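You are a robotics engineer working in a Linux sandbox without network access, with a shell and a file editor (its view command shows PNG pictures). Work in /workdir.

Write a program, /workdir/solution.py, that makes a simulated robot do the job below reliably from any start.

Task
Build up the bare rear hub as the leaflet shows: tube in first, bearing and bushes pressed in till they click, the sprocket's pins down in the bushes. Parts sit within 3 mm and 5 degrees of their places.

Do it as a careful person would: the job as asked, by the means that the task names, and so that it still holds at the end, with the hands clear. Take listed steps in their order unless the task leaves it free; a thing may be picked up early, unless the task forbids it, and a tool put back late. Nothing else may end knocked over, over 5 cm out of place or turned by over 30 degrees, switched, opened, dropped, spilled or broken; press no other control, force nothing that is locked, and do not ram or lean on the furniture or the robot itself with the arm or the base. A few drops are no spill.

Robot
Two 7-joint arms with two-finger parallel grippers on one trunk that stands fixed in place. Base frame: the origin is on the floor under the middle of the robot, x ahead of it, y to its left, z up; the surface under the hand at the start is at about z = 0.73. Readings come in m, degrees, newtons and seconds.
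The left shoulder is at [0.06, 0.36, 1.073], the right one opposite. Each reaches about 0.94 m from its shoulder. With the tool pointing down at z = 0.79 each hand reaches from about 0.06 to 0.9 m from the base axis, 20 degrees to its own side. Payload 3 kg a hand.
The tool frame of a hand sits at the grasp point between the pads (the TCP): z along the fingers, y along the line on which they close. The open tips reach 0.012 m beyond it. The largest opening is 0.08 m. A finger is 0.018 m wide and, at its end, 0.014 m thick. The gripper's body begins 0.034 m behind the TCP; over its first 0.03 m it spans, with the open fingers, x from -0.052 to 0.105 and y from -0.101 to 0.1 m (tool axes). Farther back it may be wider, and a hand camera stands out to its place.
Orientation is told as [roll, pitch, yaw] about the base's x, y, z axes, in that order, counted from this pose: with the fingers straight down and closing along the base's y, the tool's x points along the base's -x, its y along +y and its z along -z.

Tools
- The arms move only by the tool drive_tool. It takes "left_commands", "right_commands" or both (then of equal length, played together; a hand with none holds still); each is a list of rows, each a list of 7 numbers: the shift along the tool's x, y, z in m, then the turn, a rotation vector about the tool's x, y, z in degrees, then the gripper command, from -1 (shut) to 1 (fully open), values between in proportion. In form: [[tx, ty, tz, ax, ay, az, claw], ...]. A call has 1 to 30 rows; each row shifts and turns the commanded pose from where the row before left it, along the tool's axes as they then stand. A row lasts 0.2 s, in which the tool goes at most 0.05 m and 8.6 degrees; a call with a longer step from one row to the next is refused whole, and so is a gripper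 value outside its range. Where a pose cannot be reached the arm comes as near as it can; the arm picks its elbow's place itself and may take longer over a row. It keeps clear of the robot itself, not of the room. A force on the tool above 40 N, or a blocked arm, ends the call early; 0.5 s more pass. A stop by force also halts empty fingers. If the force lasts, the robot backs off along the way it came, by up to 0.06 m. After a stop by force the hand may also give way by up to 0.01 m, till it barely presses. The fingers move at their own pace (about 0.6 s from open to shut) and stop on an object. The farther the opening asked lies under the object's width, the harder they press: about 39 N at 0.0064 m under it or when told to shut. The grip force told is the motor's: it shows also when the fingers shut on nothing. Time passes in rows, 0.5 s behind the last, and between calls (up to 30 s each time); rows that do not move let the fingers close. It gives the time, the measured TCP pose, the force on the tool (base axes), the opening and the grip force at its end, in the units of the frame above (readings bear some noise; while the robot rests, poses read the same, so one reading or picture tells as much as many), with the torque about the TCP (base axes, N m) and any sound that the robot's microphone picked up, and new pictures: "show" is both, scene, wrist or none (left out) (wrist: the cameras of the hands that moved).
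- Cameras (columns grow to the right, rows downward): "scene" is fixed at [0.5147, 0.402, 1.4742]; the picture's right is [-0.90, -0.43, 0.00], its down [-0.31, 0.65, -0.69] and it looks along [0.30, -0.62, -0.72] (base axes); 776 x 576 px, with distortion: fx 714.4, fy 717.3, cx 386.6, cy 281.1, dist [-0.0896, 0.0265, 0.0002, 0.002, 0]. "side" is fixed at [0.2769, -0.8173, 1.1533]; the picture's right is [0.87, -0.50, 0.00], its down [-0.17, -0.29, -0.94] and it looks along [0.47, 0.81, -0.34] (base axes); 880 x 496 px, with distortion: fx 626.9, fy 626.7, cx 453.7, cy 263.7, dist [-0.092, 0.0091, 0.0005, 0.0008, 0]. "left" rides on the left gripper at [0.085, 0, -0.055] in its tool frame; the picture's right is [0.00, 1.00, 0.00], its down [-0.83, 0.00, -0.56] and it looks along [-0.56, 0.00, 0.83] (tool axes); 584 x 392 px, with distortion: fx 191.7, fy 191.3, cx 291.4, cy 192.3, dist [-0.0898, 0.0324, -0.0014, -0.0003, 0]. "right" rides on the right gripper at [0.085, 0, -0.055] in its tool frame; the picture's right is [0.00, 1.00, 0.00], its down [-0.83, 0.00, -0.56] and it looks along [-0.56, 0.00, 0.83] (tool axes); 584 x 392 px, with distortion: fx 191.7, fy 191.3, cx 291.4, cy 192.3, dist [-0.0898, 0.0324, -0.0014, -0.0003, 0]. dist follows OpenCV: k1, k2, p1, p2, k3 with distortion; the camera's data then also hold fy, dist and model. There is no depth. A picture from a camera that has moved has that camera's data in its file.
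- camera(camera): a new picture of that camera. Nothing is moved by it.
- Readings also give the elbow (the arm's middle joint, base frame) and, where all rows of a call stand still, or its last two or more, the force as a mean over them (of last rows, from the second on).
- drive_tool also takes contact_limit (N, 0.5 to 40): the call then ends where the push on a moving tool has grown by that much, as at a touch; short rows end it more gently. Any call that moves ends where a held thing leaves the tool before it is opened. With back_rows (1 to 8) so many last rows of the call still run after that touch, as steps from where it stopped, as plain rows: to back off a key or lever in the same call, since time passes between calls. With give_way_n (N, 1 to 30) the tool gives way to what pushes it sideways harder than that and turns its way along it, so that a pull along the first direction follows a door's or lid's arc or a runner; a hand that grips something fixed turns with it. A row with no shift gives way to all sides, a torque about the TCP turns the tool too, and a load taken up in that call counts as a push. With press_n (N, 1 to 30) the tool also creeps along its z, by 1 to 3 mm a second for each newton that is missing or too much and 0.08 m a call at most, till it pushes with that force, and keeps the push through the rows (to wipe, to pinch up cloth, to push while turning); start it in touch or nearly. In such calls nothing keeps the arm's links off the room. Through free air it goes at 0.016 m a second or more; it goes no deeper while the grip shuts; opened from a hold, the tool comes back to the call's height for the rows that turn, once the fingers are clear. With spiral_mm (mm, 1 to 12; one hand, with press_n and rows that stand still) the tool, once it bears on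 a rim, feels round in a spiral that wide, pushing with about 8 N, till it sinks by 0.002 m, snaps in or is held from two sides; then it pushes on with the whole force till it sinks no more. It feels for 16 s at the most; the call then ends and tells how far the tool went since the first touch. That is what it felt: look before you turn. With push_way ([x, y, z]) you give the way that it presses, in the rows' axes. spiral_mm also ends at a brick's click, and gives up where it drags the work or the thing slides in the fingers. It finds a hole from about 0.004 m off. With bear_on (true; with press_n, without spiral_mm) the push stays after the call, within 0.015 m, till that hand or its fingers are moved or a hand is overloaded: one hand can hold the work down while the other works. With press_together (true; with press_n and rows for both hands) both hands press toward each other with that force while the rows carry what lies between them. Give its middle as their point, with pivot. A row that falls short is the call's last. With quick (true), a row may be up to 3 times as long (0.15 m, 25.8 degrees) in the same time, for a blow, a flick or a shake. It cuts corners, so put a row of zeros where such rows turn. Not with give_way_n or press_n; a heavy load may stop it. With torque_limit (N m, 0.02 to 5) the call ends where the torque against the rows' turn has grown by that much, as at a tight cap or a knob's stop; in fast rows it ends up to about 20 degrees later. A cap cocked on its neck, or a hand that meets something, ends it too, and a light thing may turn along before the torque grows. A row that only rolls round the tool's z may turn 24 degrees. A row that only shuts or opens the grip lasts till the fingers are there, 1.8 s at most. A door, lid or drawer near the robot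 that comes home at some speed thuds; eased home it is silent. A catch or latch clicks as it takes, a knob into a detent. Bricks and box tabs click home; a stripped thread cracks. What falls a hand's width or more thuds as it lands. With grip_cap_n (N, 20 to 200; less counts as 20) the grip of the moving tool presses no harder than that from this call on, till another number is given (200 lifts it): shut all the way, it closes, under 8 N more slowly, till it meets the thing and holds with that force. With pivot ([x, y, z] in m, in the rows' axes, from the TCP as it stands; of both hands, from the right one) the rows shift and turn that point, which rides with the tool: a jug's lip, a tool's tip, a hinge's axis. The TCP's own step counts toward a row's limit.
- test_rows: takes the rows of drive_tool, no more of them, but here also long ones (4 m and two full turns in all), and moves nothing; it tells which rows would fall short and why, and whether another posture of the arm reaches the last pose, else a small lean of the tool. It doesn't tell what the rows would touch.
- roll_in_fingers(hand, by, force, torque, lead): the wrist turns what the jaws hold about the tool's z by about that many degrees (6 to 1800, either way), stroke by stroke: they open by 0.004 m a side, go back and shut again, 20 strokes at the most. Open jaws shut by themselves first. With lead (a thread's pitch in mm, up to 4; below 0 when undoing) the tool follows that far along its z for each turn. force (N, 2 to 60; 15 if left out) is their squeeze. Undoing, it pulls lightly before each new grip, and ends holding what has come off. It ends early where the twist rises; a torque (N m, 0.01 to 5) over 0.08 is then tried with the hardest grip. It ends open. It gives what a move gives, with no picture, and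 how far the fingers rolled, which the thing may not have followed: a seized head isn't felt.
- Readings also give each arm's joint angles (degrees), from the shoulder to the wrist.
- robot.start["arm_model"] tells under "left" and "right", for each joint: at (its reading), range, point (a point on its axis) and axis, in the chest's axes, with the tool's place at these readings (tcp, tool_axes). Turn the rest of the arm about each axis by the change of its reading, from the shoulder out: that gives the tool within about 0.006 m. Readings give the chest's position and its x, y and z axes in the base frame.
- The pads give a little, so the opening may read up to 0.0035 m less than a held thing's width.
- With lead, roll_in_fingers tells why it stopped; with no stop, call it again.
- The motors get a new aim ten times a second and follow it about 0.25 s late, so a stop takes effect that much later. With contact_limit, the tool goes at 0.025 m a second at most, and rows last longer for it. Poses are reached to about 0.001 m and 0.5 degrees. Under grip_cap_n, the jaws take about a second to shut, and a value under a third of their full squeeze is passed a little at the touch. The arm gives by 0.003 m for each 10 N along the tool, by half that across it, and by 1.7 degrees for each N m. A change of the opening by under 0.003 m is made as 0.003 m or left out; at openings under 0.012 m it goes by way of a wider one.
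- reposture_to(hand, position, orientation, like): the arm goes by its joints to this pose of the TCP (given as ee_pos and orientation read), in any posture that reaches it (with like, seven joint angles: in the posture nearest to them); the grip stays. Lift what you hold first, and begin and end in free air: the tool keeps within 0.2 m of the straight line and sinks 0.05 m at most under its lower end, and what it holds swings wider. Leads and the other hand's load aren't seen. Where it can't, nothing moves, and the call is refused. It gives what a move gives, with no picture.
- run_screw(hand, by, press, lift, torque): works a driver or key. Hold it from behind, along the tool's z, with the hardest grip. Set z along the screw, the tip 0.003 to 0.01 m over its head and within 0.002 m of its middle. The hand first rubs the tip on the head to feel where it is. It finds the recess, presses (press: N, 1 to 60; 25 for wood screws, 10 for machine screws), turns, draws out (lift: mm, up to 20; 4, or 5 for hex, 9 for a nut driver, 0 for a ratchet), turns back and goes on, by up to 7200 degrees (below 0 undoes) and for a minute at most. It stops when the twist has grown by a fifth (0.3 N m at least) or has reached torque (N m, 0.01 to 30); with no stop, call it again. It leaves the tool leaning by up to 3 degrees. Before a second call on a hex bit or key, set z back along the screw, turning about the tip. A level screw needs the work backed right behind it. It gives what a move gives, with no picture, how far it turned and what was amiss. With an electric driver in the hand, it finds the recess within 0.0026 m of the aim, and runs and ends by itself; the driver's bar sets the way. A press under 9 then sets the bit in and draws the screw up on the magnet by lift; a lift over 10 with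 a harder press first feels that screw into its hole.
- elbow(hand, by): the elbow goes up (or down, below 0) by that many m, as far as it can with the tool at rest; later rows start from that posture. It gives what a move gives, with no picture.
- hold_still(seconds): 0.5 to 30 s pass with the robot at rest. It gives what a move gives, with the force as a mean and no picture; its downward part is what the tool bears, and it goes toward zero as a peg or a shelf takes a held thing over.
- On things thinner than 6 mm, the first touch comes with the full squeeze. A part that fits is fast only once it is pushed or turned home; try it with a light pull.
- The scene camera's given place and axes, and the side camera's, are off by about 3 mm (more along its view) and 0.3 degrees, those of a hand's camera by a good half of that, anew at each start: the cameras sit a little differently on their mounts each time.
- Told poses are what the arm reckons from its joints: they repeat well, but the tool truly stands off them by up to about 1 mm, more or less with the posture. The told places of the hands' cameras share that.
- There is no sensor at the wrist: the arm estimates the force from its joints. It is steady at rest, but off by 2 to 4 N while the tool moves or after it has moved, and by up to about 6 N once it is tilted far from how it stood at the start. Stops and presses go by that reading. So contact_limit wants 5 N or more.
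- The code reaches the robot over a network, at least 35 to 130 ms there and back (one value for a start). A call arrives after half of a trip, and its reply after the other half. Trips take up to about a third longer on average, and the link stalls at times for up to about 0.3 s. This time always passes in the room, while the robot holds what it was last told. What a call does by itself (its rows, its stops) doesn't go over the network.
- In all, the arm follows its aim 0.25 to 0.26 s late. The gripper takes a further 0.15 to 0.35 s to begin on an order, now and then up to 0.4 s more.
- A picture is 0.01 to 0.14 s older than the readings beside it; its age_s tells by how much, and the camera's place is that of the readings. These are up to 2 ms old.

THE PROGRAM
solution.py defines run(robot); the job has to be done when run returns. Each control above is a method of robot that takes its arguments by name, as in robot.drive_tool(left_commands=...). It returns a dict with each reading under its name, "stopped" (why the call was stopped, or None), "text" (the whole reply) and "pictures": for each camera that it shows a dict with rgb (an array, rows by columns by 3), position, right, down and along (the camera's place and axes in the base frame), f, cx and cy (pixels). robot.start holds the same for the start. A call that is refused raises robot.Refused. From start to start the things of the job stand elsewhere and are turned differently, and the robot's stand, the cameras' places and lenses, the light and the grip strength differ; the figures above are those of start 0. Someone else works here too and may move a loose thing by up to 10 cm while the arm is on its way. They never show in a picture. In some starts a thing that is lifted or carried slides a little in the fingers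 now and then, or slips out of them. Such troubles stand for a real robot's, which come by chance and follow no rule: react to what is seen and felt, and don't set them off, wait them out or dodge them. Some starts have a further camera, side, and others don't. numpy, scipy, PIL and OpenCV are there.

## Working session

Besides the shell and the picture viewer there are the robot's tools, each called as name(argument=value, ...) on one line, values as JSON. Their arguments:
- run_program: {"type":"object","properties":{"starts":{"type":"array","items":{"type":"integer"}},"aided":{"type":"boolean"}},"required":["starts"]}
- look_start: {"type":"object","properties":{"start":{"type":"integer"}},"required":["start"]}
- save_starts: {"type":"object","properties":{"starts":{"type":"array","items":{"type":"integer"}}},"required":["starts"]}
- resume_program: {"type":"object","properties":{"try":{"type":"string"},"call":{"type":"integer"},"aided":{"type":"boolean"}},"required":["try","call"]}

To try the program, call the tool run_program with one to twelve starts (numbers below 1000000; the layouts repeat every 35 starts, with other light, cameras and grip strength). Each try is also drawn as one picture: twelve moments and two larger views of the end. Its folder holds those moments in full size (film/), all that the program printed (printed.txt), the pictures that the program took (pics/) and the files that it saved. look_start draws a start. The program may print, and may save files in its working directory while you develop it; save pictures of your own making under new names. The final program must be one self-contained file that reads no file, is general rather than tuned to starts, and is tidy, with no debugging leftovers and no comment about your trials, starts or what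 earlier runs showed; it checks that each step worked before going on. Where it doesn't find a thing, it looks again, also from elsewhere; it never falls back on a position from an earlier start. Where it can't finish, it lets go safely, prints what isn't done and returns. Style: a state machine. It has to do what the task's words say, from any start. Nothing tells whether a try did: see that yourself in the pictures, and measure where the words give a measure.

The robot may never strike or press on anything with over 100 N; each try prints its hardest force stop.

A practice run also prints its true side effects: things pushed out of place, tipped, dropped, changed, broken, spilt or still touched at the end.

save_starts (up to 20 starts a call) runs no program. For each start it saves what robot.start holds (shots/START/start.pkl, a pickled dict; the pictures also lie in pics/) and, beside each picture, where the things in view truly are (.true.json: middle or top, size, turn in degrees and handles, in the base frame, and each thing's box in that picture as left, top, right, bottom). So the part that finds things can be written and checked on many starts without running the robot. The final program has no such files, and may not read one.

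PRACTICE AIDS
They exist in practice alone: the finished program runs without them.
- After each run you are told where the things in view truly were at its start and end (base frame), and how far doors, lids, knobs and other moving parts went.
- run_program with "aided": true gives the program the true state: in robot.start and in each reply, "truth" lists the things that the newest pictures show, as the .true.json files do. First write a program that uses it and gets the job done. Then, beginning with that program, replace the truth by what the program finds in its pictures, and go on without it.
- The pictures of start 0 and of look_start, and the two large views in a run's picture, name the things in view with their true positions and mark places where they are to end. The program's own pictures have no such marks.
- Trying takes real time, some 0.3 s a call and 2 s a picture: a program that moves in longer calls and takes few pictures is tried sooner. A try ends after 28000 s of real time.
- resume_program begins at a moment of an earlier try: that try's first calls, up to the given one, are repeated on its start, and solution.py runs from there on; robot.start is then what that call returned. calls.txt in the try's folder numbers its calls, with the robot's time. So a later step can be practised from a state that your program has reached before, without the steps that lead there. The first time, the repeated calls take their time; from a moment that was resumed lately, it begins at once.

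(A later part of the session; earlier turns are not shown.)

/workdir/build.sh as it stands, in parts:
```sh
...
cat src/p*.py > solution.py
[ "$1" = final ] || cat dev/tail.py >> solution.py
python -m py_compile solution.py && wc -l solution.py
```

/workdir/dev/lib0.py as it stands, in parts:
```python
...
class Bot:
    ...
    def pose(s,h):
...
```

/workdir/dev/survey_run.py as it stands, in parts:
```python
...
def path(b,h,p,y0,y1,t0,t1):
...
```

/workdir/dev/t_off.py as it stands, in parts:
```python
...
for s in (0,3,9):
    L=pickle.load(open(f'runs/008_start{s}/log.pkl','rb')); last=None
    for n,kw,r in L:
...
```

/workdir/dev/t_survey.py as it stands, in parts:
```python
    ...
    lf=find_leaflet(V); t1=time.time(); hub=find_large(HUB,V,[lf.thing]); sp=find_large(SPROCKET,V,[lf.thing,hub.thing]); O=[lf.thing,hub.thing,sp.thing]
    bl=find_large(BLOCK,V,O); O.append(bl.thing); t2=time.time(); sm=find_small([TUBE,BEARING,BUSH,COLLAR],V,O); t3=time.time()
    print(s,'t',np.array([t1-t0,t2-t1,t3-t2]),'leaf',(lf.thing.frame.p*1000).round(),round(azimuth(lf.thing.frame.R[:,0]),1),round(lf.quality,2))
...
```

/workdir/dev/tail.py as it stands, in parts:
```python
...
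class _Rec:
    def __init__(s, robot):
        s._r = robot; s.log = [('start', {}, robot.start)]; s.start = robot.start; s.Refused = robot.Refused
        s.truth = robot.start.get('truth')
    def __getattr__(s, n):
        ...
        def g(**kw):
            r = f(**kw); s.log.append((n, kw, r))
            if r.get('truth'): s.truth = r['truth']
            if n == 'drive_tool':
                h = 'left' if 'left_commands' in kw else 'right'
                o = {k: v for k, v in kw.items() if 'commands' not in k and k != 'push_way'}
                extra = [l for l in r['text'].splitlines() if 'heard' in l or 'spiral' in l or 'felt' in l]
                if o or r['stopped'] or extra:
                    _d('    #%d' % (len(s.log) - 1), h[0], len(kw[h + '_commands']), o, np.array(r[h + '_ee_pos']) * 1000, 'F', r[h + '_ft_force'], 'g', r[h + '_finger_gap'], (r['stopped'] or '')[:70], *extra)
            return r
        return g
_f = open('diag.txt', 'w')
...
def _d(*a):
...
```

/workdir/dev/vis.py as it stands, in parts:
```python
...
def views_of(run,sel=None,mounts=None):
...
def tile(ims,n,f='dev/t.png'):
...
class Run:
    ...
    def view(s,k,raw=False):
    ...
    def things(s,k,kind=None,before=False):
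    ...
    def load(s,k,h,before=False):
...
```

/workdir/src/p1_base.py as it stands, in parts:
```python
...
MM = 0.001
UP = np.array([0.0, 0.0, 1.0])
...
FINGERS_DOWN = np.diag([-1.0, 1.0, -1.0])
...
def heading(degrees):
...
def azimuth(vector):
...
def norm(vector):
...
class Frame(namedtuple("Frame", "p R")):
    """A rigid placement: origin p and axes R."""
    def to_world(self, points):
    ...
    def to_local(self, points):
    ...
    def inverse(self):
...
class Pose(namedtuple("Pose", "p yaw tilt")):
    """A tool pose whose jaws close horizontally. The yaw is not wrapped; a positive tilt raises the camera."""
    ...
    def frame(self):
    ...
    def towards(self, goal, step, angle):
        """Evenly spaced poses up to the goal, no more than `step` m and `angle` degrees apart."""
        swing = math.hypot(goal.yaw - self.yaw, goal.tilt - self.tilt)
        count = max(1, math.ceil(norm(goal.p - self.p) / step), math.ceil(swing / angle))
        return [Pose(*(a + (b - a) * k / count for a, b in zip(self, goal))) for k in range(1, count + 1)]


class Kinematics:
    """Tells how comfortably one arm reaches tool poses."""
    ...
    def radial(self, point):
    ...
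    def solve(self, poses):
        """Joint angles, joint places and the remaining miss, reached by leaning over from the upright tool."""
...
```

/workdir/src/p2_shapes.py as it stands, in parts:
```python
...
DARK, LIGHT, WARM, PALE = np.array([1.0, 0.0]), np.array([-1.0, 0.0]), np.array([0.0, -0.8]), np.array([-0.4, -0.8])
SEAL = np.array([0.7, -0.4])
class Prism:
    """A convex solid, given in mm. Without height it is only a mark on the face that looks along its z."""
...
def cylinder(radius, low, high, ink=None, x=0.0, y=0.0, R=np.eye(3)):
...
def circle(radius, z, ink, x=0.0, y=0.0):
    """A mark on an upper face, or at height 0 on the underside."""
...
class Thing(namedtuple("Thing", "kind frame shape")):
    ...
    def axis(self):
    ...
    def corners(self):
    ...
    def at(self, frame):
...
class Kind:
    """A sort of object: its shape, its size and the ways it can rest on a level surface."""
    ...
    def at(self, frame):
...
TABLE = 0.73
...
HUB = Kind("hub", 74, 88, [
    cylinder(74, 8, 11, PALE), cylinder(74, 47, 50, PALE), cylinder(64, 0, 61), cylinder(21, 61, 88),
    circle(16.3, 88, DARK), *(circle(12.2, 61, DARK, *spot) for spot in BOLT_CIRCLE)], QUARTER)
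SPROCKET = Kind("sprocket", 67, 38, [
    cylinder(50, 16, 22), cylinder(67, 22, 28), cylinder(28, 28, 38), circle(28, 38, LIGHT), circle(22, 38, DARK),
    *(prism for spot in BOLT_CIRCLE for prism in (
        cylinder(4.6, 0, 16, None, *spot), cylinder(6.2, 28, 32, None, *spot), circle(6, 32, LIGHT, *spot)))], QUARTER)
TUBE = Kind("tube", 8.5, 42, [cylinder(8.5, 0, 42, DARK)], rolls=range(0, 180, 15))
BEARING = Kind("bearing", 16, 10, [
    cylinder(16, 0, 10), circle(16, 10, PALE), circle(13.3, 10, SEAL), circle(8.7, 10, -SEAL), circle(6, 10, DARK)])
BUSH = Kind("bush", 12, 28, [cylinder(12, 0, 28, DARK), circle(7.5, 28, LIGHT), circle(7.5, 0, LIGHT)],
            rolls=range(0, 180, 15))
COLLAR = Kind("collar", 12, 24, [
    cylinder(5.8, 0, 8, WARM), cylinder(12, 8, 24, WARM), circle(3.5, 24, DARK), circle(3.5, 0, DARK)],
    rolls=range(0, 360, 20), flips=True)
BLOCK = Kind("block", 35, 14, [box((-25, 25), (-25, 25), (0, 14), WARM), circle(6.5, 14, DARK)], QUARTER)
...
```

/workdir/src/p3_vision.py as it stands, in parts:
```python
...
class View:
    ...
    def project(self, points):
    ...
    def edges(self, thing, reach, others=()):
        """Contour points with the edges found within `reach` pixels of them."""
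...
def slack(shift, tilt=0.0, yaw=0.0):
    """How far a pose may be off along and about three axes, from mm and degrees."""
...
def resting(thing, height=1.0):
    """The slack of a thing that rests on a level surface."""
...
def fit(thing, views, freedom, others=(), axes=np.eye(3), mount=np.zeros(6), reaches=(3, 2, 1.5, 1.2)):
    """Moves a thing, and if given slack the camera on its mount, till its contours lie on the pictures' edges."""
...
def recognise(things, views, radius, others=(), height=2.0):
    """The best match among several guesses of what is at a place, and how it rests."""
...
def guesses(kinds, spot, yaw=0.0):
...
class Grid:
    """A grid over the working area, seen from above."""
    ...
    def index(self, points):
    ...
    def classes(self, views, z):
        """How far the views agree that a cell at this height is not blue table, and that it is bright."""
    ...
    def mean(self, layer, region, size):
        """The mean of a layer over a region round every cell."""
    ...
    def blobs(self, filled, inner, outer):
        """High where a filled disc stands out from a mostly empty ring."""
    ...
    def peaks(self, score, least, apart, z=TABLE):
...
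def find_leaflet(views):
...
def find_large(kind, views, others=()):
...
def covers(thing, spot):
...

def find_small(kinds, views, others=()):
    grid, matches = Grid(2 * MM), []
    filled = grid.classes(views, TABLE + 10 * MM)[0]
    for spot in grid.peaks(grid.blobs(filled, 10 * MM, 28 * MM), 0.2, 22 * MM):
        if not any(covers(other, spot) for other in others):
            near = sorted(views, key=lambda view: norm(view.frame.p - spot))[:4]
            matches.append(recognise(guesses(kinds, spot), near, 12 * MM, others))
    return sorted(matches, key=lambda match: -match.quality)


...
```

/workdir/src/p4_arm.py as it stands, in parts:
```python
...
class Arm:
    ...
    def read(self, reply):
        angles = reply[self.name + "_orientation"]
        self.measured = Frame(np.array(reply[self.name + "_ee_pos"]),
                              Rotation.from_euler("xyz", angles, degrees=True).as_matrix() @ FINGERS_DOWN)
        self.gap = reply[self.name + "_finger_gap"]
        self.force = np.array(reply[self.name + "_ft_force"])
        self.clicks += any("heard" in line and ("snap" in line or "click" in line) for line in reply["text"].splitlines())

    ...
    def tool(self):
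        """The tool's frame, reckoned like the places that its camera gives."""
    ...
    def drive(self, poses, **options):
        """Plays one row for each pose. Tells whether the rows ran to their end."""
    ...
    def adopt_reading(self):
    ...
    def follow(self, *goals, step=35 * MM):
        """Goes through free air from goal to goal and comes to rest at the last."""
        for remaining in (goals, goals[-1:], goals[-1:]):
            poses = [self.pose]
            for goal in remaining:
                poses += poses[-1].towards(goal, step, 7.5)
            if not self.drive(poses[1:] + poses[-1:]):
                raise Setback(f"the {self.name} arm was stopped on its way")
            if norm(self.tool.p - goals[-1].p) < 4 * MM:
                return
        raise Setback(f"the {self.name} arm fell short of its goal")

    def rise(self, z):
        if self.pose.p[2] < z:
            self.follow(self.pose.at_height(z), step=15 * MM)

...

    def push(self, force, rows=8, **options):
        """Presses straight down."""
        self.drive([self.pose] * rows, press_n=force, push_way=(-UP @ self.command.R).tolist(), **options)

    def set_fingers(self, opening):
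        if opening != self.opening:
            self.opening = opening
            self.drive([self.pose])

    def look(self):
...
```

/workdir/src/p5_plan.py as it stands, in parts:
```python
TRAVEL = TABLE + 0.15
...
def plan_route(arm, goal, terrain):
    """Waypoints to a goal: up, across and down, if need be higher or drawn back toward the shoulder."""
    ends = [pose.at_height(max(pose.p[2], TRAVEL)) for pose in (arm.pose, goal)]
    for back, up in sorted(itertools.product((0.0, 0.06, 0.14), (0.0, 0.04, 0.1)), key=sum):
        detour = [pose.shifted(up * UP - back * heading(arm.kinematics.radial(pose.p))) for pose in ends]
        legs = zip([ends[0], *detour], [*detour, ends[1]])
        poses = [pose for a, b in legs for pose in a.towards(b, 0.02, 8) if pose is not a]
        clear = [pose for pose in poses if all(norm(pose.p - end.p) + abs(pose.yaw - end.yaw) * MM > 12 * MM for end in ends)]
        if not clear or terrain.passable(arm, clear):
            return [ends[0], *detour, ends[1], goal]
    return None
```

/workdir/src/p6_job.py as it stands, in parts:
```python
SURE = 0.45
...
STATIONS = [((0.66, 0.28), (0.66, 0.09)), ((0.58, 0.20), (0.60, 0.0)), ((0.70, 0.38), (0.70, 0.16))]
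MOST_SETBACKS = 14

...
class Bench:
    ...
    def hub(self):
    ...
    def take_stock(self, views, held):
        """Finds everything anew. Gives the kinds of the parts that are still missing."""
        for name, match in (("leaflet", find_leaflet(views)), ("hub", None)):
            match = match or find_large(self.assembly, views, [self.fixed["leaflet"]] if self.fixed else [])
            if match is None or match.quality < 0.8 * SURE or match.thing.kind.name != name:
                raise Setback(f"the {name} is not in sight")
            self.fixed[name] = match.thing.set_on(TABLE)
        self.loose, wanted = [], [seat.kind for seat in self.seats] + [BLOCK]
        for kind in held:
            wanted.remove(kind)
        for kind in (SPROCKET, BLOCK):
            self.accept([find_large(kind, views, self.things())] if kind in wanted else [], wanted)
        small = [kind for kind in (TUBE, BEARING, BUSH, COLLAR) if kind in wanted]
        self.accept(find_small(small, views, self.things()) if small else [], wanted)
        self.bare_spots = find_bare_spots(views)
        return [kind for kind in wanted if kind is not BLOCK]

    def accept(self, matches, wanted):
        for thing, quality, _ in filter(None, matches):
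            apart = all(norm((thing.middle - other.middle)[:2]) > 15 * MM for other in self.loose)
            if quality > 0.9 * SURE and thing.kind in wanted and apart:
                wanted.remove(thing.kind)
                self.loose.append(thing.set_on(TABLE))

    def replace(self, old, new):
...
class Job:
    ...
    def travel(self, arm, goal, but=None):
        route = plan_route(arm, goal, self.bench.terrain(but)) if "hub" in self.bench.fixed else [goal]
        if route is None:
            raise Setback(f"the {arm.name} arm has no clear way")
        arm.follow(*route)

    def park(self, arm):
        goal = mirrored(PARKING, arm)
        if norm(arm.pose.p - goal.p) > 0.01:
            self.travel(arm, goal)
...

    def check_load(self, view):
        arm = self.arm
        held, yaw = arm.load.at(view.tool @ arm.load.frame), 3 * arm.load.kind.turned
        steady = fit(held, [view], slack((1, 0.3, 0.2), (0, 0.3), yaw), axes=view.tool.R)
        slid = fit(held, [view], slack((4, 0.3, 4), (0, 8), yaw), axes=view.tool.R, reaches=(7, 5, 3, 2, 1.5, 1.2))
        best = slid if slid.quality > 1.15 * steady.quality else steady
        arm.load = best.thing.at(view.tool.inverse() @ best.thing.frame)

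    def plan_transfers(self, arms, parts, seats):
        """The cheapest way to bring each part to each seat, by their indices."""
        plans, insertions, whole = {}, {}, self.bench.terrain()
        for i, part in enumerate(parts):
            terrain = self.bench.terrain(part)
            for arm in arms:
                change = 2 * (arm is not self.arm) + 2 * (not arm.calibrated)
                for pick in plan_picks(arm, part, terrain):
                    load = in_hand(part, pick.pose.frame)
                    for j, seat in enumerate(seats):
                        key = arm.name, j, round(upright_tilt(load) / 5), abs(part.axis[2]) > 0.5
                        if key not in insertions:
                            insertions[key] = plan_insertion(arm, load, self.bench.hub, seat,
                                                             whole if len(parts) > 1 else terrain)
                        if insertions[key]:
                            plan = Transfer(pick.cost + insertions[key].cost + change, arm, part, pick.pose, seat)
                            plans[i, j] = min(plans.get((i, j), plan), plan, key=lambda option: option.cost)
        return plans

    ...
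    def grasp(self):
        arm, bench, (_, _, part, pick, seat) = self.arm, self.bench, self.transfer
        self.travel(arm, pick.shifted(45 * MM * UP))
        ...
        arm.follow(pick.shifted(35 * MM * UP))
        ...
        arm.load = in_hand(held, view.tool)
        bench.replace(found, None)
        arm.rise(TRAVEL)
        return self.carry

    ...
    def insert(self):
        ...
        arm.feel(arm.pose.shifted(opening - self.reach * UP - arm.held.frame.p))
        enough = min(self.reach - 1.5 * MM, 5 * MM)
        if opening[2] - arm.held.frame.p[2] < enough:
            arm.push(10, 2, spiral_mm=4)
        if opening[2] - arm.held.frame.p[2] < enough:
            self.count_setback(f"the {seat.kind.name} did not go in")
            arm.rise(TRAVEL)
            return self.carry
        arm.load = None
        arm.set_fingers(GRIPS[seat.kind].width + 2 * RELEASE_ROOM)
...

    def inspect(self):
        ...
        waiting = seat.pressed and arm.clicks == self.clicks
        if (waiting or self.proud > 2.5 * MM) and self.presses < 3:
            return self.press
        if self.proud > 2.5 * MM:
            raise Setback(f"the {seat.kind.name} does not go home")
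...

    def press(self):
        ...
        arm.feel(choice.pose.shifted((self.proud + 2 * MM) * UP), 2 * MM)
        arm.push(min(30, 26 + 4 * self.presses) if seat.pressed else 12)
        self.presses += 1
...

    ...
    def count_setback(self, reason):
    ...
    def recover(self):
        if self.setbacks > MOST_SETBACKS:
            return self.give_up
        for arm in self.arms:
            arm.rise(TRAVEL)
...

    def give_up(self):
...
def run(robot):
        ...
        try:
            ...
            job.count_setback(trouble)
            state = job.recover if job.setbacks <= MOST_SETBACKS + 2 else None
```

View /workdir/dev/t.png

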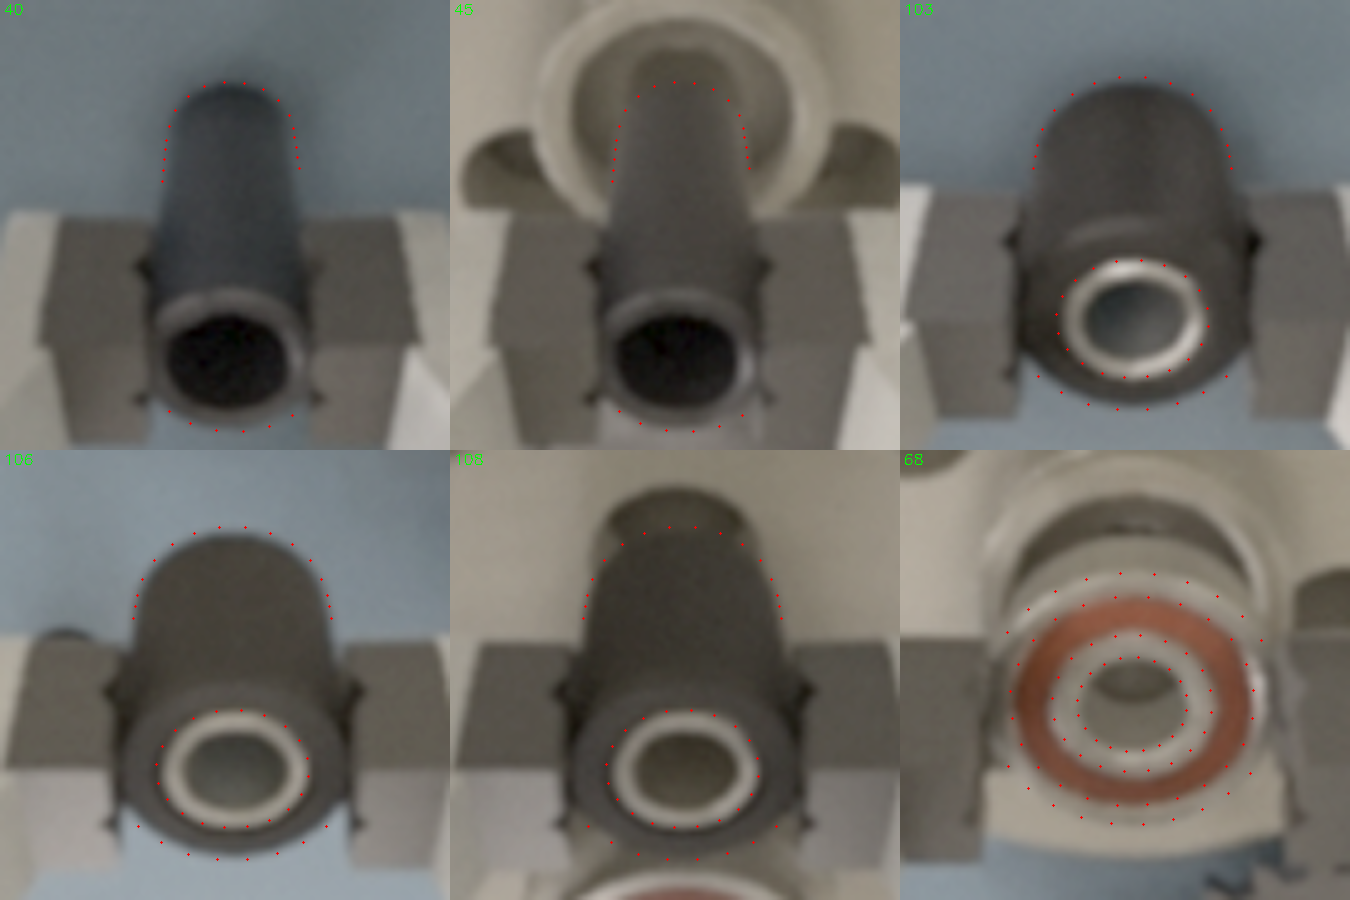

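```bash
cd /workdir && cat >> dev/vis.py <<'E'
def resid(sets):
    acc={}
    for t,V,others in sets:
        for i,p in enumerate(t.shape):
            if p.ink is None: continue
            sh=[p]+[Prism(*q.recipe[:3],None,*q.recipe[4:]) for q in t.shape if q is not p and q.solid]; tt=t._replace(shape=sh)
            r=np.linalg.norm((p.recipe[0][0]+p.recipe[0][1])/2)
            for v in V:
                pts,uv,nn,ok=v.edges(tt,2,others)
                if not len(ok): continue
                w=tt.frame.to_world(pts); d=((uv-v.project(w))*nn).sum(1)*v.frame.to_local(w)[:,2]/v.focal[0]*1000
                zs=p.corners[:,2]; 
                for z,x,o in zip(pts[:,2],d,ok):
                    g='' if not p.solid else 'lo' if z<zs.min()+1e-4 else 'hi' if z>zs.max()-1e-4 else 'side'
                    acc.setdefault('r%.2f/z%.1f%s'%(r,p.recipe[2],g),[]).append(x if o else np.nan)
    for k,d in acc.items():
        d=np.array(d); m=np.nanmedian(d); print('  ',k,'%+.2f~%.2f %d%% n%d'%(m,np.nanmedian(abs(d-m))*1.5,100*np.isfinite(d).mean(),len(d)))
E
cat > dev/t2.py <<'E'
from vis import *
R=Run('009'); np.set_printoptions(precision=2)
def study(kind,shape,groups):
    sets=[]
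    for ks in groups:
        V=[R.view(k) for k in ks]; ld=R.load(ks[-1],'right'); t=ld.at(V[-1].tool@ld.frame)._replace(shape=shape)
        t=t.at(Frame(np.r_[t.frame.p[:2],.73],np.eye(3)))
        t0=fit(t,V[:2],slack((3,3,2))); t1=fit(t,V[2:],slack((3,3,0))); t2=fit(t,V[2:],slack((4,4,4)),reaches=(3,2,1.5,1.2,1.2))
        print(kind.name,*['%s %.2f'%(m.thing.frame.p*1000,m.quality) for m in (t0,t1,t2)])
        sets+=[(t1.thing,V[2:],()),(fit(t,V[1:2],slack((3,3,0))).thing,V[1:2],())]
    resid(sets[::2]); print(); resid(sets[1::2])
study(BUSH,[cylinder(11.8,1,27,DARK),cylinder(7,0,28),circle(7.2,28,LIGHT),circle(5.4,28,DARK)],[(97,99,103),(129,131,135),(270,272,276)])
study(TUBE,[cylinder(8.3,.5,41.5,DARK),cylinder(7,0,42),circle(6.2,42,DARK)],[(34,36,40)])
study(BEARING,BEARING.shape,[(57,59,63)])
V=[R.view(k) for k in (24,26,28,30,43)[4:]]+[R.view(k) for k in (34,66)]; hub=R.things(43,HUB)[0]; resid([(fit(hub,[v],resting(hub,.1)).thing,[v],()) for v in V])
E
python dev/t2.py
```

```text
bush [600.47 112.99 730.74] 0.76 [599.98 113.41 730.  ] 0.72 [599.96 113.4  729.97] 0.72
bush [673.22 -32.15 730.93] 0.75 [672.67 -31.75 730.  ] 0.71 [672.75 -31.77 730.1 ] 0.71
bush [795.93 121.31 730.93] 0.77 [795.76 121.01 730.  ] 0.66 [795.91 121.05 730.53] 0.63
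   r11.80/z27.0lo +0.11~0.14 100% n28
   r11.80/z27.0side +0.08~0.24 67% n31
   r11.80/z27.0hi +0.46~0.12 100% n24
   r7.20/z28.0 -0.03~0.19 100% n60
   r5.40/z28.0 -0.25~0.15 100% n60

   r11.80/z27.0lo +0.10~0.07 100% n29
   r11.80/z27.0side -0.01~0.07 100% n60
   r11.80/z27.0hi +0.13~0.11 100% n43
   r7.20/z28.0 +0.19~0.15 100% n60
   r5.40/z28.0 -0.49~0.25 100% n60
tube [749.84 -49.6  728.97] 0.51 [749.91 -49.81 730.  ] 0.63 [749.44 -49.73 729.41] 0.65
   r8.30/z41.5lo +0.13~0.31 100% n9
   r8.30/z41.5side -0.33~0.24 100% n10
   r8.30/z41.5hi +0.16~0.08 100% n6
   r6.20/z42.0 -0.23~0.19 100% n20

   r8.30/z41.5lo +0.01~0.13 100% n9
   r8.30/z41.5side -0.53~0.29 100% n32
   r8.30/z41.5hi -0.26~0.23 100% n11
   r6.20/z42.0 +0.15~0.50 80% n20
bearing [775.34  12.28 730.59] 0.82 [775.17  11.56 730.  ] 0.69 [775.8   11.67 730.94] 0.71
   r16.00/z10.0 +0.29~0.13 100% n20
   r13.30/z10.0 -0.04~0.16 100% n24
   r8.70/z10.0 +0.39~0.21 100% n20
   r6.00/z10.0 -0.14~0.09 100% n20

   r16.00/z10.0 +0.07~0.13 100% n28
   r13.30/z10.0 -0.12~0.08 100% n24
   r8.70/z10.0 +0.34~0.20 100% n20
   r6.00/z10.0 -0.32~0.14 100% n20
   r74.00/z50.0hi +0.21~0.16 100% n144
   r16.30/z88.0 +0.02~0.34 98% n84
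   r12.20/z61.0 -0.29~0.19 100% n265
   r74.00/z11.0lo -0.11~0.15 100% n20
   r74.00/z11.0side -0.58~0.78 100% n2
   r74.00/z11.0hi -0.27~0.10 100% n3
   r74.00/z50.0lo -0.40~0.62 95% n20
   r74.00/z50.0side -0.08~0.39 100% n2
```

```bash
cd /workdir && cat > dev/lg.py <<'E'
from vis import *
R=Run(sys.argv[1])
for k in map(int,sys.argv[2:]):
    n,kw,r=R.L[k]; h='left' if 'left_commands' in kw else 'right'
    if n!='drive_tool': print(k,n); continue
    print(k,len(kw[h+'_commands']),{a:b for a,b in kw.items() if 'comm' not in a},' | '.join(l for l in r['text'].splitlines() if not l.startswith(('chest','left_' if h=='right' else 'right_',h+'_elbow',h+'_mom',h+'_finger_force'))))
E
python dev/lg.py 009 212 213 214 215 50 286 80; grep -n "^carry #212" -B3 -A3 runs/009_start22/diag.txt | head
```

```text
212 10 {} time_s: 465.8 | right_ee_pos: [0.7135, -0.3285, 0.879] | right_orientation: [0.0, 15.1, 105.1] | right_ft_force: [0.4, 1.9, -1.0] | right_finger_gap: 0.0231 | right_joint angles: [138.2, -49.6, -122.3, 101.0, -64.8, 64.6, -62.5] | right joints allow a turn about the tool's z of: [190.0, -150.0]
213 14 {} time_s: 469.0 | right_ee_pos: [0.7721, -0.1833, 0.8791] | right_orientation: [-0.4, 15.2, 54.4] | right_ft_force: [-1.0, 2.3, -0.6] | right_finger_gap: 0.0231 | right_joint angles: [163.6, -87.2, -90.3, 55.6, -91.9, 105.9, -15.8] | right hand out of reach, approached as far as the arm can: row 10 (row 10: joint 1 at its end (1 is at the shoulder); short by 0.009 m and 3.0 degrees) | right joints allow a turn about the tool's z of: [130.0, -190.0]
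214 3 {} time_s: 469.8 | right_ee_pos: [0.7724, -0.1821, 0.8793] | right_orientation: [-0.4, 15.1, 54.5] | right_ft_force: [-1.2, 1.3, -1.1] | right_finger_gap: 0.0231 | right_joint angles: [163.7, -87.1, -90.3, 55.5, -91.9, 105.8, -15.9] | right hand out of reach, approached as far as the arm can: row 1 (row 1: joint 1 at its end (1 is at the shoulder); short by 0.014 m and 4.0 degrees) | right joints allow a turn about the tool's z of: [130.0, -190.0]
215 3 {} time_s: 470.5 | right_ee_pos: [0.7724, -0.1821, 0.8793] | right_orientation: [-0.4, 15.1, 54.0] | right_ft_force: [-1.4, 2.1, -1.2] | right_finger_gap: 0.0231 | right_joint angles: [163.8, -87.2, -90.3, 55.3, -91.8, 105.9, -15.5] | right hand out of reach, approached as far as the arm can: row 1 (row 1: joint 1 at its end (1 is at the shoulder); short by 0.014 m and 5.0 degrees) | right joints allow a turn about the tool's z of: [130.0, -190.0]
50 2 {'press_n': 10, 'push_way': [-0.26050450864264835, 0.003370128405338347, 0.9654667488895636], 'spiral_mm': 4} time_s: 136.3 | right_ee_pos: [0.7559, -0.1791, 0.8324] | right_orientation: [-0.1, 15.9, -179.9] | right_ft_force: [-0.9, -0.4, 1.9] | right_mean force: [-0.93, -0.17, 7.36] | right_finger_gap: 0.016 | right_joint angles: [34.2, 44.4, -20.6, 98.1, 20.6, 25.5, -176.7] | right joints allow a turn about the tool's z of: [320.0, -80.0] | the right tool went since the first touch: [0.0037, -0.0002, -0.0158] | stopped in row 2 (right hand): it sank and bears again, or is held from two sides; the commanded pose is now the measured one
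286 2 {'press_n': 10, 'push_way': [-0.6252426563357053, 0.004086305385763572, 0.7804197093914057], 'spiral_mm': 4} time_s: 664.7 | right_ee_pos: [0.7885, -0.2067, 0.8252] | right_orientation: [0.2, 39.1, 135.3] | right_ft_force: [2.6, -2.6, 6.3] | right_mean force: [1.3, 0.5, 7.96] | right_finger_gap: 0.0231 | right_joint angles: [42.0, 53.4, -32.1, 91.3, -24.8, 27.4, -89.4] | right joints allow a turn about the tool's z of: [250.0, -130.0] | the right tool went since the first touch: [-0.0001, -0.0005, -0.0002]
80 8 {'press_n': 26, 'push_way': [-0.25881904510252074, 0.0, 0.9659258262890682]} time_s: 181.3 | right_ee_pos: [0.7649, -0.1802, 0.8358] | right_orientation: [-0.2, 15.1, 165.0] | right_ft_force: [-10.0, -2.8, 25.9] | right_mean force: [-8.36, -2.15, 21.68] | right_finger_gap: 0.0 | right_joint angles: [38.0, 47.3, -25.9, 93.9, 19.7, 30.7, -159.2] | right joints allow a turn about the tool's z of: [300.0, -90.0]
158-    #207 relocate bush q0.79 [ 713.1 -330.   744. ] err[0.1 0.  0. ] tilt0
159-    #209 r 12 {'contact_limit': 8} [ 713.9 -327.5  758.9] F [0.4, -0.3, 1.0] g 0.047 
160-    #211 fit grasp bush q0.71 err[-0.3  1.7 -0.1] tilt0 load [-8.1 -0.1 28.8] up15.2
161:carry #212 t593 right
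162-  !! Setback('the right arm fell short of its goal')
163-recover #215 t599 right
164-survey #215 t599 right
```

```bash
cd /workdir && cat > dev/t3.py <<'E'
from vis import *
R=Run(sys.argv[1]); h=sys.argv[2]; K=Kinematics(R.L[0][2],h); np.set_printoptions(precision=0)
print(np.degrees(K.limits).T)
for k,(n,kw,r) in enumerate(R.L[:int(sys.argv[4])]):
    if k>=int(sys.argv[3]) and h+'_commands' in kw and len(kw[h+'_commands'])>8 and 'contact_limit' not in kw:
        M=Rotation.from_euler('xyz',r[h+'_orientation'],degrees=True).as_matrix()@FINGERS_DOWN; yaw=K.sense*((K.sense*(azimuth(M[:,1])-90)+100)%360-100); tilt=math.degrees(math.atan2(M[2,0],-M[2,2]))
        q,J,miss=K.solve([Pose(np.array(r[h+'_ee_pos']),yaw,tilt)])
        print(k,np.array(r[h+'_ee_pos'])*1000,round(yaw),round(tilt),np.array(r[h+'_joint angles']),q[0],'elbow',np.array(r[h+'_elbow'])*1000,J[0,3]*1000)
E
python dev/t3.py 009 right 20 240 | awk 'NR%2==1'
```

```text
[[-164.  -99. -164.   30. -164.  -33. -209.]
20 [ 599.    0. 1019.] 180 20 [  44.   13.   -9.  114.  -16.   37. -133.] [  39.   13.   -4.  114.  -18.   37. -132.] elbow [ 178. -263. 1362.] [ 182. -268. 1362.]
23 [ 768. -178.  878.] 180 15 [  33.   41.  -21.   95.   16.   32. -174.] [  17.   39.   -3.   96.   -4.   31. -162.] elbow [ 299. -239. 1260.] [ 312. -285. 1267.]
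27 [ 722. -178.  939.] 0 15 [ 48.  55. -53.  72.  41.  88.  -5.] [14. 42.  1. 74.  3. 79. 13.] elbow [ 302. -193. 1215.] [ 323. -295. 1255.]
32 [699. -49. 890.] 121 15 [  62.   50.  -43.   87.   20.   54. -102.] [ 35.  40.  -8.  88. -13.  53. -84.] elbow [ 240. -138. 1231.] [ 285. -216. 1261.]
41 [748. -49. 880.] 165 15 [  49.   49.  -29.   85.   17.   41. -146.] [  31.   44.   -7.   85.   -8.   40. -132.] elbow [ 277. -172. 1228.] [ 304. -225. 1242.]
56 [716.  -3. 880.] 195 20 [  46.   42.  -19.   95.   14.   26. -173.] [  33.   40.   -5.   95.   -5.   25. -161.] elbow [ 267. -184. 1255.] [ 288. -221. 1261.]
64 [776.  13. 880.] 195 20 [  40.   53.  -17.   75.   14.   34. -172.] [  31.   51.   -3.   76.   -4.   34. -163.] elbow [ 303. -184. 1202.] [ 319. -213. 1208.]
96 [540.  96. 878.] 195 15 [  67.   32.  -23.  112.    7.   26. -153.] [  51.   29.   -7.  112.  -10.   26. -141.] elbow [ 180. -161. 1302.] [ 211. -191. 1308.]
104 [600. 113. 879.] 195 15 [  60.   39.  -21.   98.   10.   32. -158.] [  47.   37.   -5.   98.   -7.   32. -147.] elbow [ 213. -148. 1269.] [ 242. -179. 1275.]
107 [ 788. -208.  831.] 135 14 [  40.   55.  -33.   84.   20.   42. -129.] [  20.   49.   -8.   84.   -9.   41. -113.] elbow [ 318. -205. 1200.] [ 337. -271. 1221.]
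130 [673. -31. 802.] 165 15 [  52.   47.  -24.  100.   12.   27. -139.] [  38.   44.  -10.  100.   -9.   27. -126.] elbow [ 261. -160. 1235.] [ 287. -201. 1246.]
137 [ 783. -155.  880.] 45 15 [ 34.  70. -42.  42.  31.  89. -37.] [ 19.  64.  -3.  43.  -4.  86. -27.] elbow [ 355. -228. 1120.] [ 365. -260. 1135.]
176 [ 450. -399. 1039.] 180 0 [  49.  -40.  -51.  148.  -34.   64. -158.] [  -6.  -25.   -0.  150.    0.   55. -186.] elbow [  -1. -526. 1347.] [  -1. -354. 1394.]
184 [ 700. -159. 1019.] 180 20 [ 147.  -27. -123.  109.  -44.   43. -133.] [  21.   16.   -3.  112.  -10.   34. -154.] elbow [ 253. -404. 1333.] [ 216. -305. 1355.]
188 [ 643. -263.  879.] 105 15 [  65.   37.  -54.  118.   22.   40. -106.] [ 20.  23.  -8. 119. -19.  39. -78.] elbow [ 219. -180. 1295.] [ 251. -303. 1332.]
193 [ 450. -399. 1039.] 180 0 [  54.  -44.  -55.  147.  -38.   67. -155.] [  -6.  -25.   -0.  149.    0.   56. -186.] elbow [   4. -550. 1333.] [   0. -354. 1394.]
201 [ 660.  -90. 1019.] 180 20 [ 150.  -27. -119.  111.  -47.   45. -124.] [  29.   14.   -4.  114.  -13.   35. -145.] elbow [ 251. -386. 1336.] [ 200. -289. 1359.]
204 [ 697. -265.  880.] 105 15 [ 148.  -43. -129.  103.  -57.   61.  -59.] [ 19.  30.  -8. 107. -16.  44. -82.] elbow [ 311. -440. 1267.] [ 281. -297. 1305.]
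212 [ 714. -328.  879.] 105 15 [ 138.  -50. -122.  101.  -65.   65.  -62.] [ 13.  31.  -9. 105. -16.  42. -88.] elbow [ 307. -487. 1244.] [ 291. -318. 1300.]
216 [ 449. -399. 1039.] 180 0 [  79.  -83.  -64.  143.  -65.   99. -134.] [  -6.  -25.   -0.  150.    0.   56. -186.] elbow [  74. -678. 1146.] [  -1. -354. 1394.]
224 [ 601.    1. 1020.] 180 20 [ 148.  -67.  -86.  108.  -86.   82. -102.] [  39.   13.   -4.  114.  -17.   38. -132.] elbow [ 348. -442. 1202.] [ 182. -268. 1361.]
227 [ 784. -158.  878.] 45 15 [ 29.  70. -32.  38.  22.  90. -34.] [ 19.  67.  -3.  39.  -4.  88. -27.] elbow [ 361. -241. 1115.] [ 367. -261. 1122.]
233 [ 450. -399. 1038.] 180 0 [  43.  -36.  -46.  148.  -29.   62. -162.] [  -6.  -25.    0.  149.   -0.   56. -185.] elbow [  -1. -499. 1362.] [   2. -354. 1394.]
```

```bash
cd /workdir && cat > dev/ed.py <<'E'
def sub(f,a,b):
    f='/workdir/'+f; s=open(f).read(); assert s.count(a)==1,(f,s.count(a),a); open(f,'w').write(s.replace(a,b))
def cut(f,a,b,new):
    """replace from the start of a up to (not including) b; b=None: to the end"""
    f='/workdir/'+f; s=open(f).read(); assert s.count(a)==1,(f,s.count(a),a); i=s.index(a); j=len(s) if b is None else s.index(b,i+len(a)); open(f,'w').write(s[:i]+new+s[j:])
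P1,P2,P3,P4,P5,P6=['src/'+n for n in 'p1_base.py p2_shapes.py p3_vision.py p4_arm.py p5_plan.py p6_job.py'.split()]
E
cat > /tmp/e.py <<'E'
import sys; sys.path.insert(0,'/workdir/dev')
from ed import *
sub(P2,'''cylinder(74, 8, 11, PALE), cylinder(74, 47, 50, PALE)''','''cylinder(74, 8, 11, PALE), cylinder(74.1, 47.5, 50, PALE)''')
sub(P2,'circle(12.2, 61, DARK, *spot)','circle(11.9, 61, DARK, *spot)')
cut(P2,'TUBE = Kind(','COLLAR = ','''TUBE = Kind("tube", 8.5, 42, [cylinder(8.1, 0, 42, DARK), circle(6.1, 42, DARK), circle(6.1, 0, DARK)],
            rolls=range(0, 180, 15))
BEARING = Kind("bearing", 16, 10, [
    cylinder(16, 0, 10), circle(16.15, 10, PALE), circle(13.2, 10, SEAL), circle(9.05, 10, -SEAL), circle(5.8, 10, DARK)])
BUSH = Kind("bush", 12, 28, [
    cylinder(11.85, 0.9, 27.4, DARK), *(circle(r, z, ink) for r, ink in ((7.25, LIGHT), (5.05, DARK)) for z in (0, 28))],
    rolls=range(0, 180, 15))
''')
cut(P3,'def find_small(',None,'''def find_table(views, hub):
    """The table's top as a mask of a fine grid: the hull of the blue surface round the hub."""
    grid = Grid(2 * MM)
    blue = (grid.classes(views, TABLE)[0] < 0.4).astype(np.uint8)
    labels = cv2.connectedComponents(cv2.morphologyEx(blue, cv2.MORPH_OPEN, np.ones((7, 7))))[1]
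    near = labels[(np.linalg.norm(grid.cells - hub.frame.p[:2], axis=-1) < 0.17) & (labels > 0)]
    table = np.zeros_like(blue)
    if len(near):
        cv2.fillConvexPoly(table, cv2.convexHull(cv2.findNonZero((labels == np.bincount(near).argmax()) * blue)), 1)
    return table


def find_small(kinds, views, table, others=()):
    grid, matches = Grid(2 * MM), []
    filled = grid.classes(views, TABLE + 10 * MM)[0] * cv2.dilate(table, np.ones((3, 3)))
    for spot in grid.peaks(grid.blobs(filled, 10 * MM, 28 * MM) * cv2.erode(table, np.ones((7, 7))), 0.15, 22 * MM):
        if not any(covers(other, spot) for other in others):
            near = sorted(views, key=lambda view: norm(view.frame.p - spot))[:4]
            matches.append(recognise(guesses(kinds, spot), near, 12 * MM, others))
    return sorted(matches, key=lambda match: -match.quality)


def find_bare_spots(views, table):
    """Places with plenty of bare table round them, the handiest for both arms first."""
    grid = Grid(2 * MM)
    room = cv2.distanceTransform((grid.classes(views, TABLE)[0] < 0.5) * table, cv2.DIST_L2, 5) * grid.step
    score = np.minimum(room, 0.08) - 0.15 * np.linalg.norm(grid.cells - (0.64, 0.0), axis=-1)
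    return grid.peaks(np.where(room > 0.035, score, -1), -0.5, 0.04)
''')
sub(P4,'''        self.force = np.array(reply[self.name + "_ft_force"])
''','''        self.joints = np.array(reply[self.name + "_joint angles"])
''')
sub(P4,'''    def rise(self, z):''','''    def straighten(self):
        """Brings the elbow back over the arm, from where it wanders on long ways."""
        joints = self.kinematics.solve([self.pose])[0][0]
        if abs(joints - self.joints).max() < 20:
            return
        if self.pose.p[2] > 1.0:
            angles = Rotation.from_matrix(self.command.R @ FINGERS_DOWN).as_euler("xyz", degrees=True)
            self.read(self.robot.reposture_to(hand=self.name, position=(self.command.p - self.offset).tolist(),
                                              orientation=angles.tolist(), like=joints.tolist()))
        else:
            self.read(self.robot.elbow(hand=self.name, by=0.1))
        self.adopt_reading()

    def rise(self, z):''')
cut(P4,'    def push(self','    def set_fingers','''    def push(self, force, lean=0.0, rows=8, **options):
        """Presses down. Leaning toward the shoulder makes up for the arm's giving way outward."""
        way = -UP - math.tan(math.radians(lean)) * heading(self.kinematics.radial(self.pose.p))
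        self.drive([self.pose] * rows, press_n=force, push_way=(way @ self.command.R / norm(way)).tolist(), **options)

''')
sub(P5,'''            return [ends[0], *detour, ends[1], goal]''','''            return [ends[0], *detour, ends[1]]''')
sub(P5,'"""Waypoints to a goal: up, across and down, if need be','"""Waypoints to above a goal: up and across, if need be')
sub(P1,'''        swing = math.hypot(goal.yaw - self.yaw, goal.tilt - self.tilt)
        count = max(1, math.ceil(norm(goal.p - self.p) / step), math.ceil(swing / angle))''','''        swing = math.hypot(goal.yaw - self.yaw, goal.tilt - self.tilt)
        count = max(1, math.ceil(norm(goal.p - self.p) / step), math.ceil(swing / angle))''')
sub(P4,'''            for goal in remaining:
                poses += poses[-1].towards(goal, step, 7.5)''','''            for goal in remaining:
                if goal is remaining[-1] or norm(np.r_[(goal.p - poses[-1].p) / MM, goal.yaw - poses[-1].yaw]) > 2:
                    poses += poses[-1].towards(goal, step, 7.5)''')
sub(P6,'''        arm.follow(*route)
''','''        arm.follow(*route)
        arm.straighten()
        if norm(arm.pose.p - goal.p) > 3 * MM:
            arm.follow(goal, step=20 * MM)
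''')
sub(P6,'''        self.accept(find_small(small, views, self.things()) if small else [], wanted)
        self.bare_spots = find_bare_spots(views)''','''        table = find_table(views, self.hub)
        self.accept(find_small(small, views, table, self.things()) if small else [], wanted)
        self.bare_spots = find_bare_spots(views, table)''')
sub(P6,'quality > 0.9 * SURE and thing.kind in wanted','quality > 0.75 * SURE and thing.kind in wanted')
cut(P6,'    def check_load(','    def plan_transfers','''    def check_load(self, view):
        """Notices when the load has slid or swung in the fingers, and finds it anew."""
        arm, others = self.arm, [self.bench.hub]
        held, yaw = arm.load.at(view.tool @ arm.load.frame), 3 * arm.load.kind.turned
        steady = fit(held, [view], slack((0.3, 0.3, 0.3), 0, yaw / 10), others, view.tool.R)
        slid = fit(held, [view], slack((4, 0.5, 4), (0, 8), yaw), others, view.tool.R, reaches=(7, 5, 3, 2, 1.5, 1.2))
        shift = norm(view.project(steady.thing.middle) - view.project(held.middle))
        if slid.quality > steady.quality * (1.0 if shift > 1.0 else 1.4):
            arm.load = slid.thing.at(view.tool.inverse() @ slid.thing.frame)

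''')
sub(P6,'''        enough = min(self.reach - 1.5 * MM, 5 * MM)
        if opening[2] - arm.held.frame.p[2] < enough:
            arm.push(10, 2, spiral_mm=4)
        if opening[2] - arm.held.frame.p[2] < enough:
            self.count_setback(f"the {seat.kind.name} did not go in")
            arm.rise(TRAVEL)
            return self.carry
''','''        if opening[2] - arm.held.frame.p[2] < self.reach - 1.5 * MM:
            arm.push(10, rows=2, spiral_mm=3)
        self.look()
        depth, lean = opening[2] - arm.held.frame.p[2], math.degrees(math.acos(min(1, arm.held.axis[2])))
        if depth < min(self.reach - 1.5 * MM, 9 * MM) or lean > 7:
            self.tries += 1
            self.count_setback(f"the {seat.kind.name} did not go in")
            arm.rise(TRAVEL)
            return self.carry if self.tries < 2 else self.set_down
''')
sub(P6,'''        bench.replace(found, None)
''','''        bench.replace(found, None)
        self.tries = 0
''')
sub(P6,'arm.push(min(30, 26 + 4 * self.presses) if seat.pressed else 12)','arm.push(30 if seat.pressed else 12, lean=9)')
sub(P6,'''        if (waiting or self.proud > 2.5 * MM) and self.presses < 3:
            return self.press
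        if self.proud > 2.5 * MM:''','''        clicked = arm.clicks > self.clicks
        if (waiting or self.proud > (4 if clicked else 2.5) * MM) and self.presses < 3:
            return self.press
        if self.proud > 2.5 * MM and self.presses == 3:''')
sub(P6,'''            state = job.recover if job.setbacks <= MOST_SETBACKS + 2 else None''','''            state = job.recover
        if job.setbacks > MOST_SETBACKS:
            state = job.give_up()''')
sub(P6,'''        if self.setbacks > MOST_SETBACKS:
            return self.give_up
''','')
sub(P6,'MOST_SETBACKS = 14','MOST_SETBACKS = 5')
sub('dev/tail.py','''            r = f(**kw);''','''            if time.time() - s.t0 > 1500: raise RuntimeError('dev time cap')
            r = f(**kw);''')
sub('dev/tail.py','''        s.truth = robot''','''        s.t0 = time.time(); s.truth = robot''')
sub('dev/tail.py','''            return r
        return g''','''            elif n != 'camera': _d('    #%d' % (len(s.log) - 1), n, r[kw['hand'] + '_joint angles'])
            return r
        return g''')
sub('dev/t_survey.py','sm=find_small([TUBE,BEARING,BUSH,COLLAR],V,O)','sm=find_small([TUBE,BEARING,BUSH,COLLAR],V,find_table(V,hub.thing),O)')
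E
python /tmp/e.py && ./build.sh && python dev/t_survey.py 0 1 2 3 4 5 6 7 8 9 10 20 | grep -v leaf | sed 's/\[[^]]*\]//g'
```

```text
1362 solution.py
    hub 0.74  spr 0.73  blo 0.65  bea 0.89  tub 0.75  bus 0.75  bus 0.75  col 0.74  bus 0.73  bus 0.71  tub 0.30 X tub~ 0.28 X tub~ 0.27 X col~ 0.17 X 17
    hub 0.78  spr 0.80  blo 0.80  bea 0.78  tub 0.71  bus 0.70  bus 0.69  col 0.68  bus 0.67  bus 0.63  tub~ 0.32 X tub~ 0.31 X tub~ 0.30 X tub~ 0.27 X 16
    hub 0.70  spr 0.57  blo 0.68  bea 0.71  bus 0.67  bus 0.62  bus 0.61  bus 0.60  tub 0.59  col 0.55  tub~ 0.28 X tub~ 0.27 X tub~ 0.26 X tub~ 0.25 X 14
    hub 0.59  spr 0.78  blo 0.71  bus 0.68  col 0.66  tub 0.64  bus 0.63  bea 0.62  bus 0.59  bus 0.51  tub 0.42 X tub~ 0.38 X tub~ 0.35 X tub 0.23 X 19
    hub 0.72  spr 0.62  blo 0.71  bea 0.69  bus 0.65  bus 0.59  tub 0.58  bus 0.57  col 0.55  bus 0.54  tub~ 0.25 X tub~ 0.25 X tub~ 0.22 X tub~ 0.22 X 18
    hub 0.54  spr 0.63  blo 0.57  bea 0.64  col 0.59  bus 0.57  tub 0.54  bus 0.49  bus 0.46  bus 0.46  tub~ 0.37 X tub~ 0.35 X tub~ 0.31 X tub~ 0.29 X 24
    hub 0.74  spr 0.68  blo 0.64  bea 0.84  bus 0.67  tub 0.66  bus 0.65  bus 0.63  bus 0.60  col 0.57  tub~ 0.36 X tub 0.35 X tub~ 0.35 X tub~ 0.28 X 25
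    hub 0.70  spr 0.65  blo 0.67  bea 0.87  bus 0.76  bus 0.74  bus 0.72  bus 0.71  col 0.55  tub 0.54  bus 0.41 X bus 0.41 X bus 0.41 X bus 0.38 X 30
    hub 0.64  spr 0.59  blo 0.59  tub 0.69  bus 0.68  col 0.66  bus 0.63  bus 0.60  bus 0.60  col~ 0.47 X col~ 0.41 X tub~ 0.29 X tub~ 0.26 X tub~ 0.23 X 16
    hub 0.82  spr 0.76  blo 0.71  bus 0.74  tub 0.72  bea 0.72  bus 0.71  bus 0.69  bus 0.66  col~ 0.46  tub~ 0.26 X tub~ 0.26 X tub~ 0.25 X tub 0.23 X 27
    hub 0.81  spr 0.78  blo 0.78  bea 0.87  bus 0.74  bus 0.72  col 0.72  bus 0.71  bus 0.69  tub 0.69  tub~ 0.41 X tub~ 0.37 X tub~ 0.27 X tub~ 0.26 X 20
    hub 0.88  spr 0.86  blo 0.76  bea 0.85  bus 0.81  bus 0.81  bus 0.78  col 0.76  bus 0.75  tub 0.74  tub~ 0.47 X col~ 0.42 X tub~ 0.20 X bus~ 0.01 X 12
```

```bash
cd /workdir && cat > dev/t4.py <<'E'
from vis import *
ims=[]
for s in sys.argv[1:]:
    V,L=views_of(f'runs/008_start{s}'); tr=L[0][2]['truth']+sum((v.truth for v in V),[])
    lf=find_leaflet(V); hub=find_large(HUB,V,[lf.thing]); sp=find_large(SPROCKET,V,[lf.thing,hub.thing]); O=[lf.thing,hub.thing,sp.thing]
    bl=find_large(BLOCK,V,O); O.append(bl.thing); T=find_table(V,hub.thing); sm=find_small([TUBE,BEARING,BUSH,COLLAR],V,T,O)
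    g=Grid(2*MM); f=g.classes(V,TABLE+.01)[0]; im=np.dstack([f,f,f*.5+.5*T])*255; im=im.astype(np.uint8).copy()
    for m in sm:
        if m.quality>.3:
            i,j=g.index(m.thing.middle); cv2.putText(im,m.thing.kind.name[:2]+'%d'%(m.quality*100),(int(j)+6,int(i)),0,.4,(0,255,0)); cv2.circle(im,(int(j),int(i)),2,(0,255,0),-1)
    ims.append(im)
tile(ims,2)
E
python dev/t4.py 8 7 20 10
```

```text
(no output)
```

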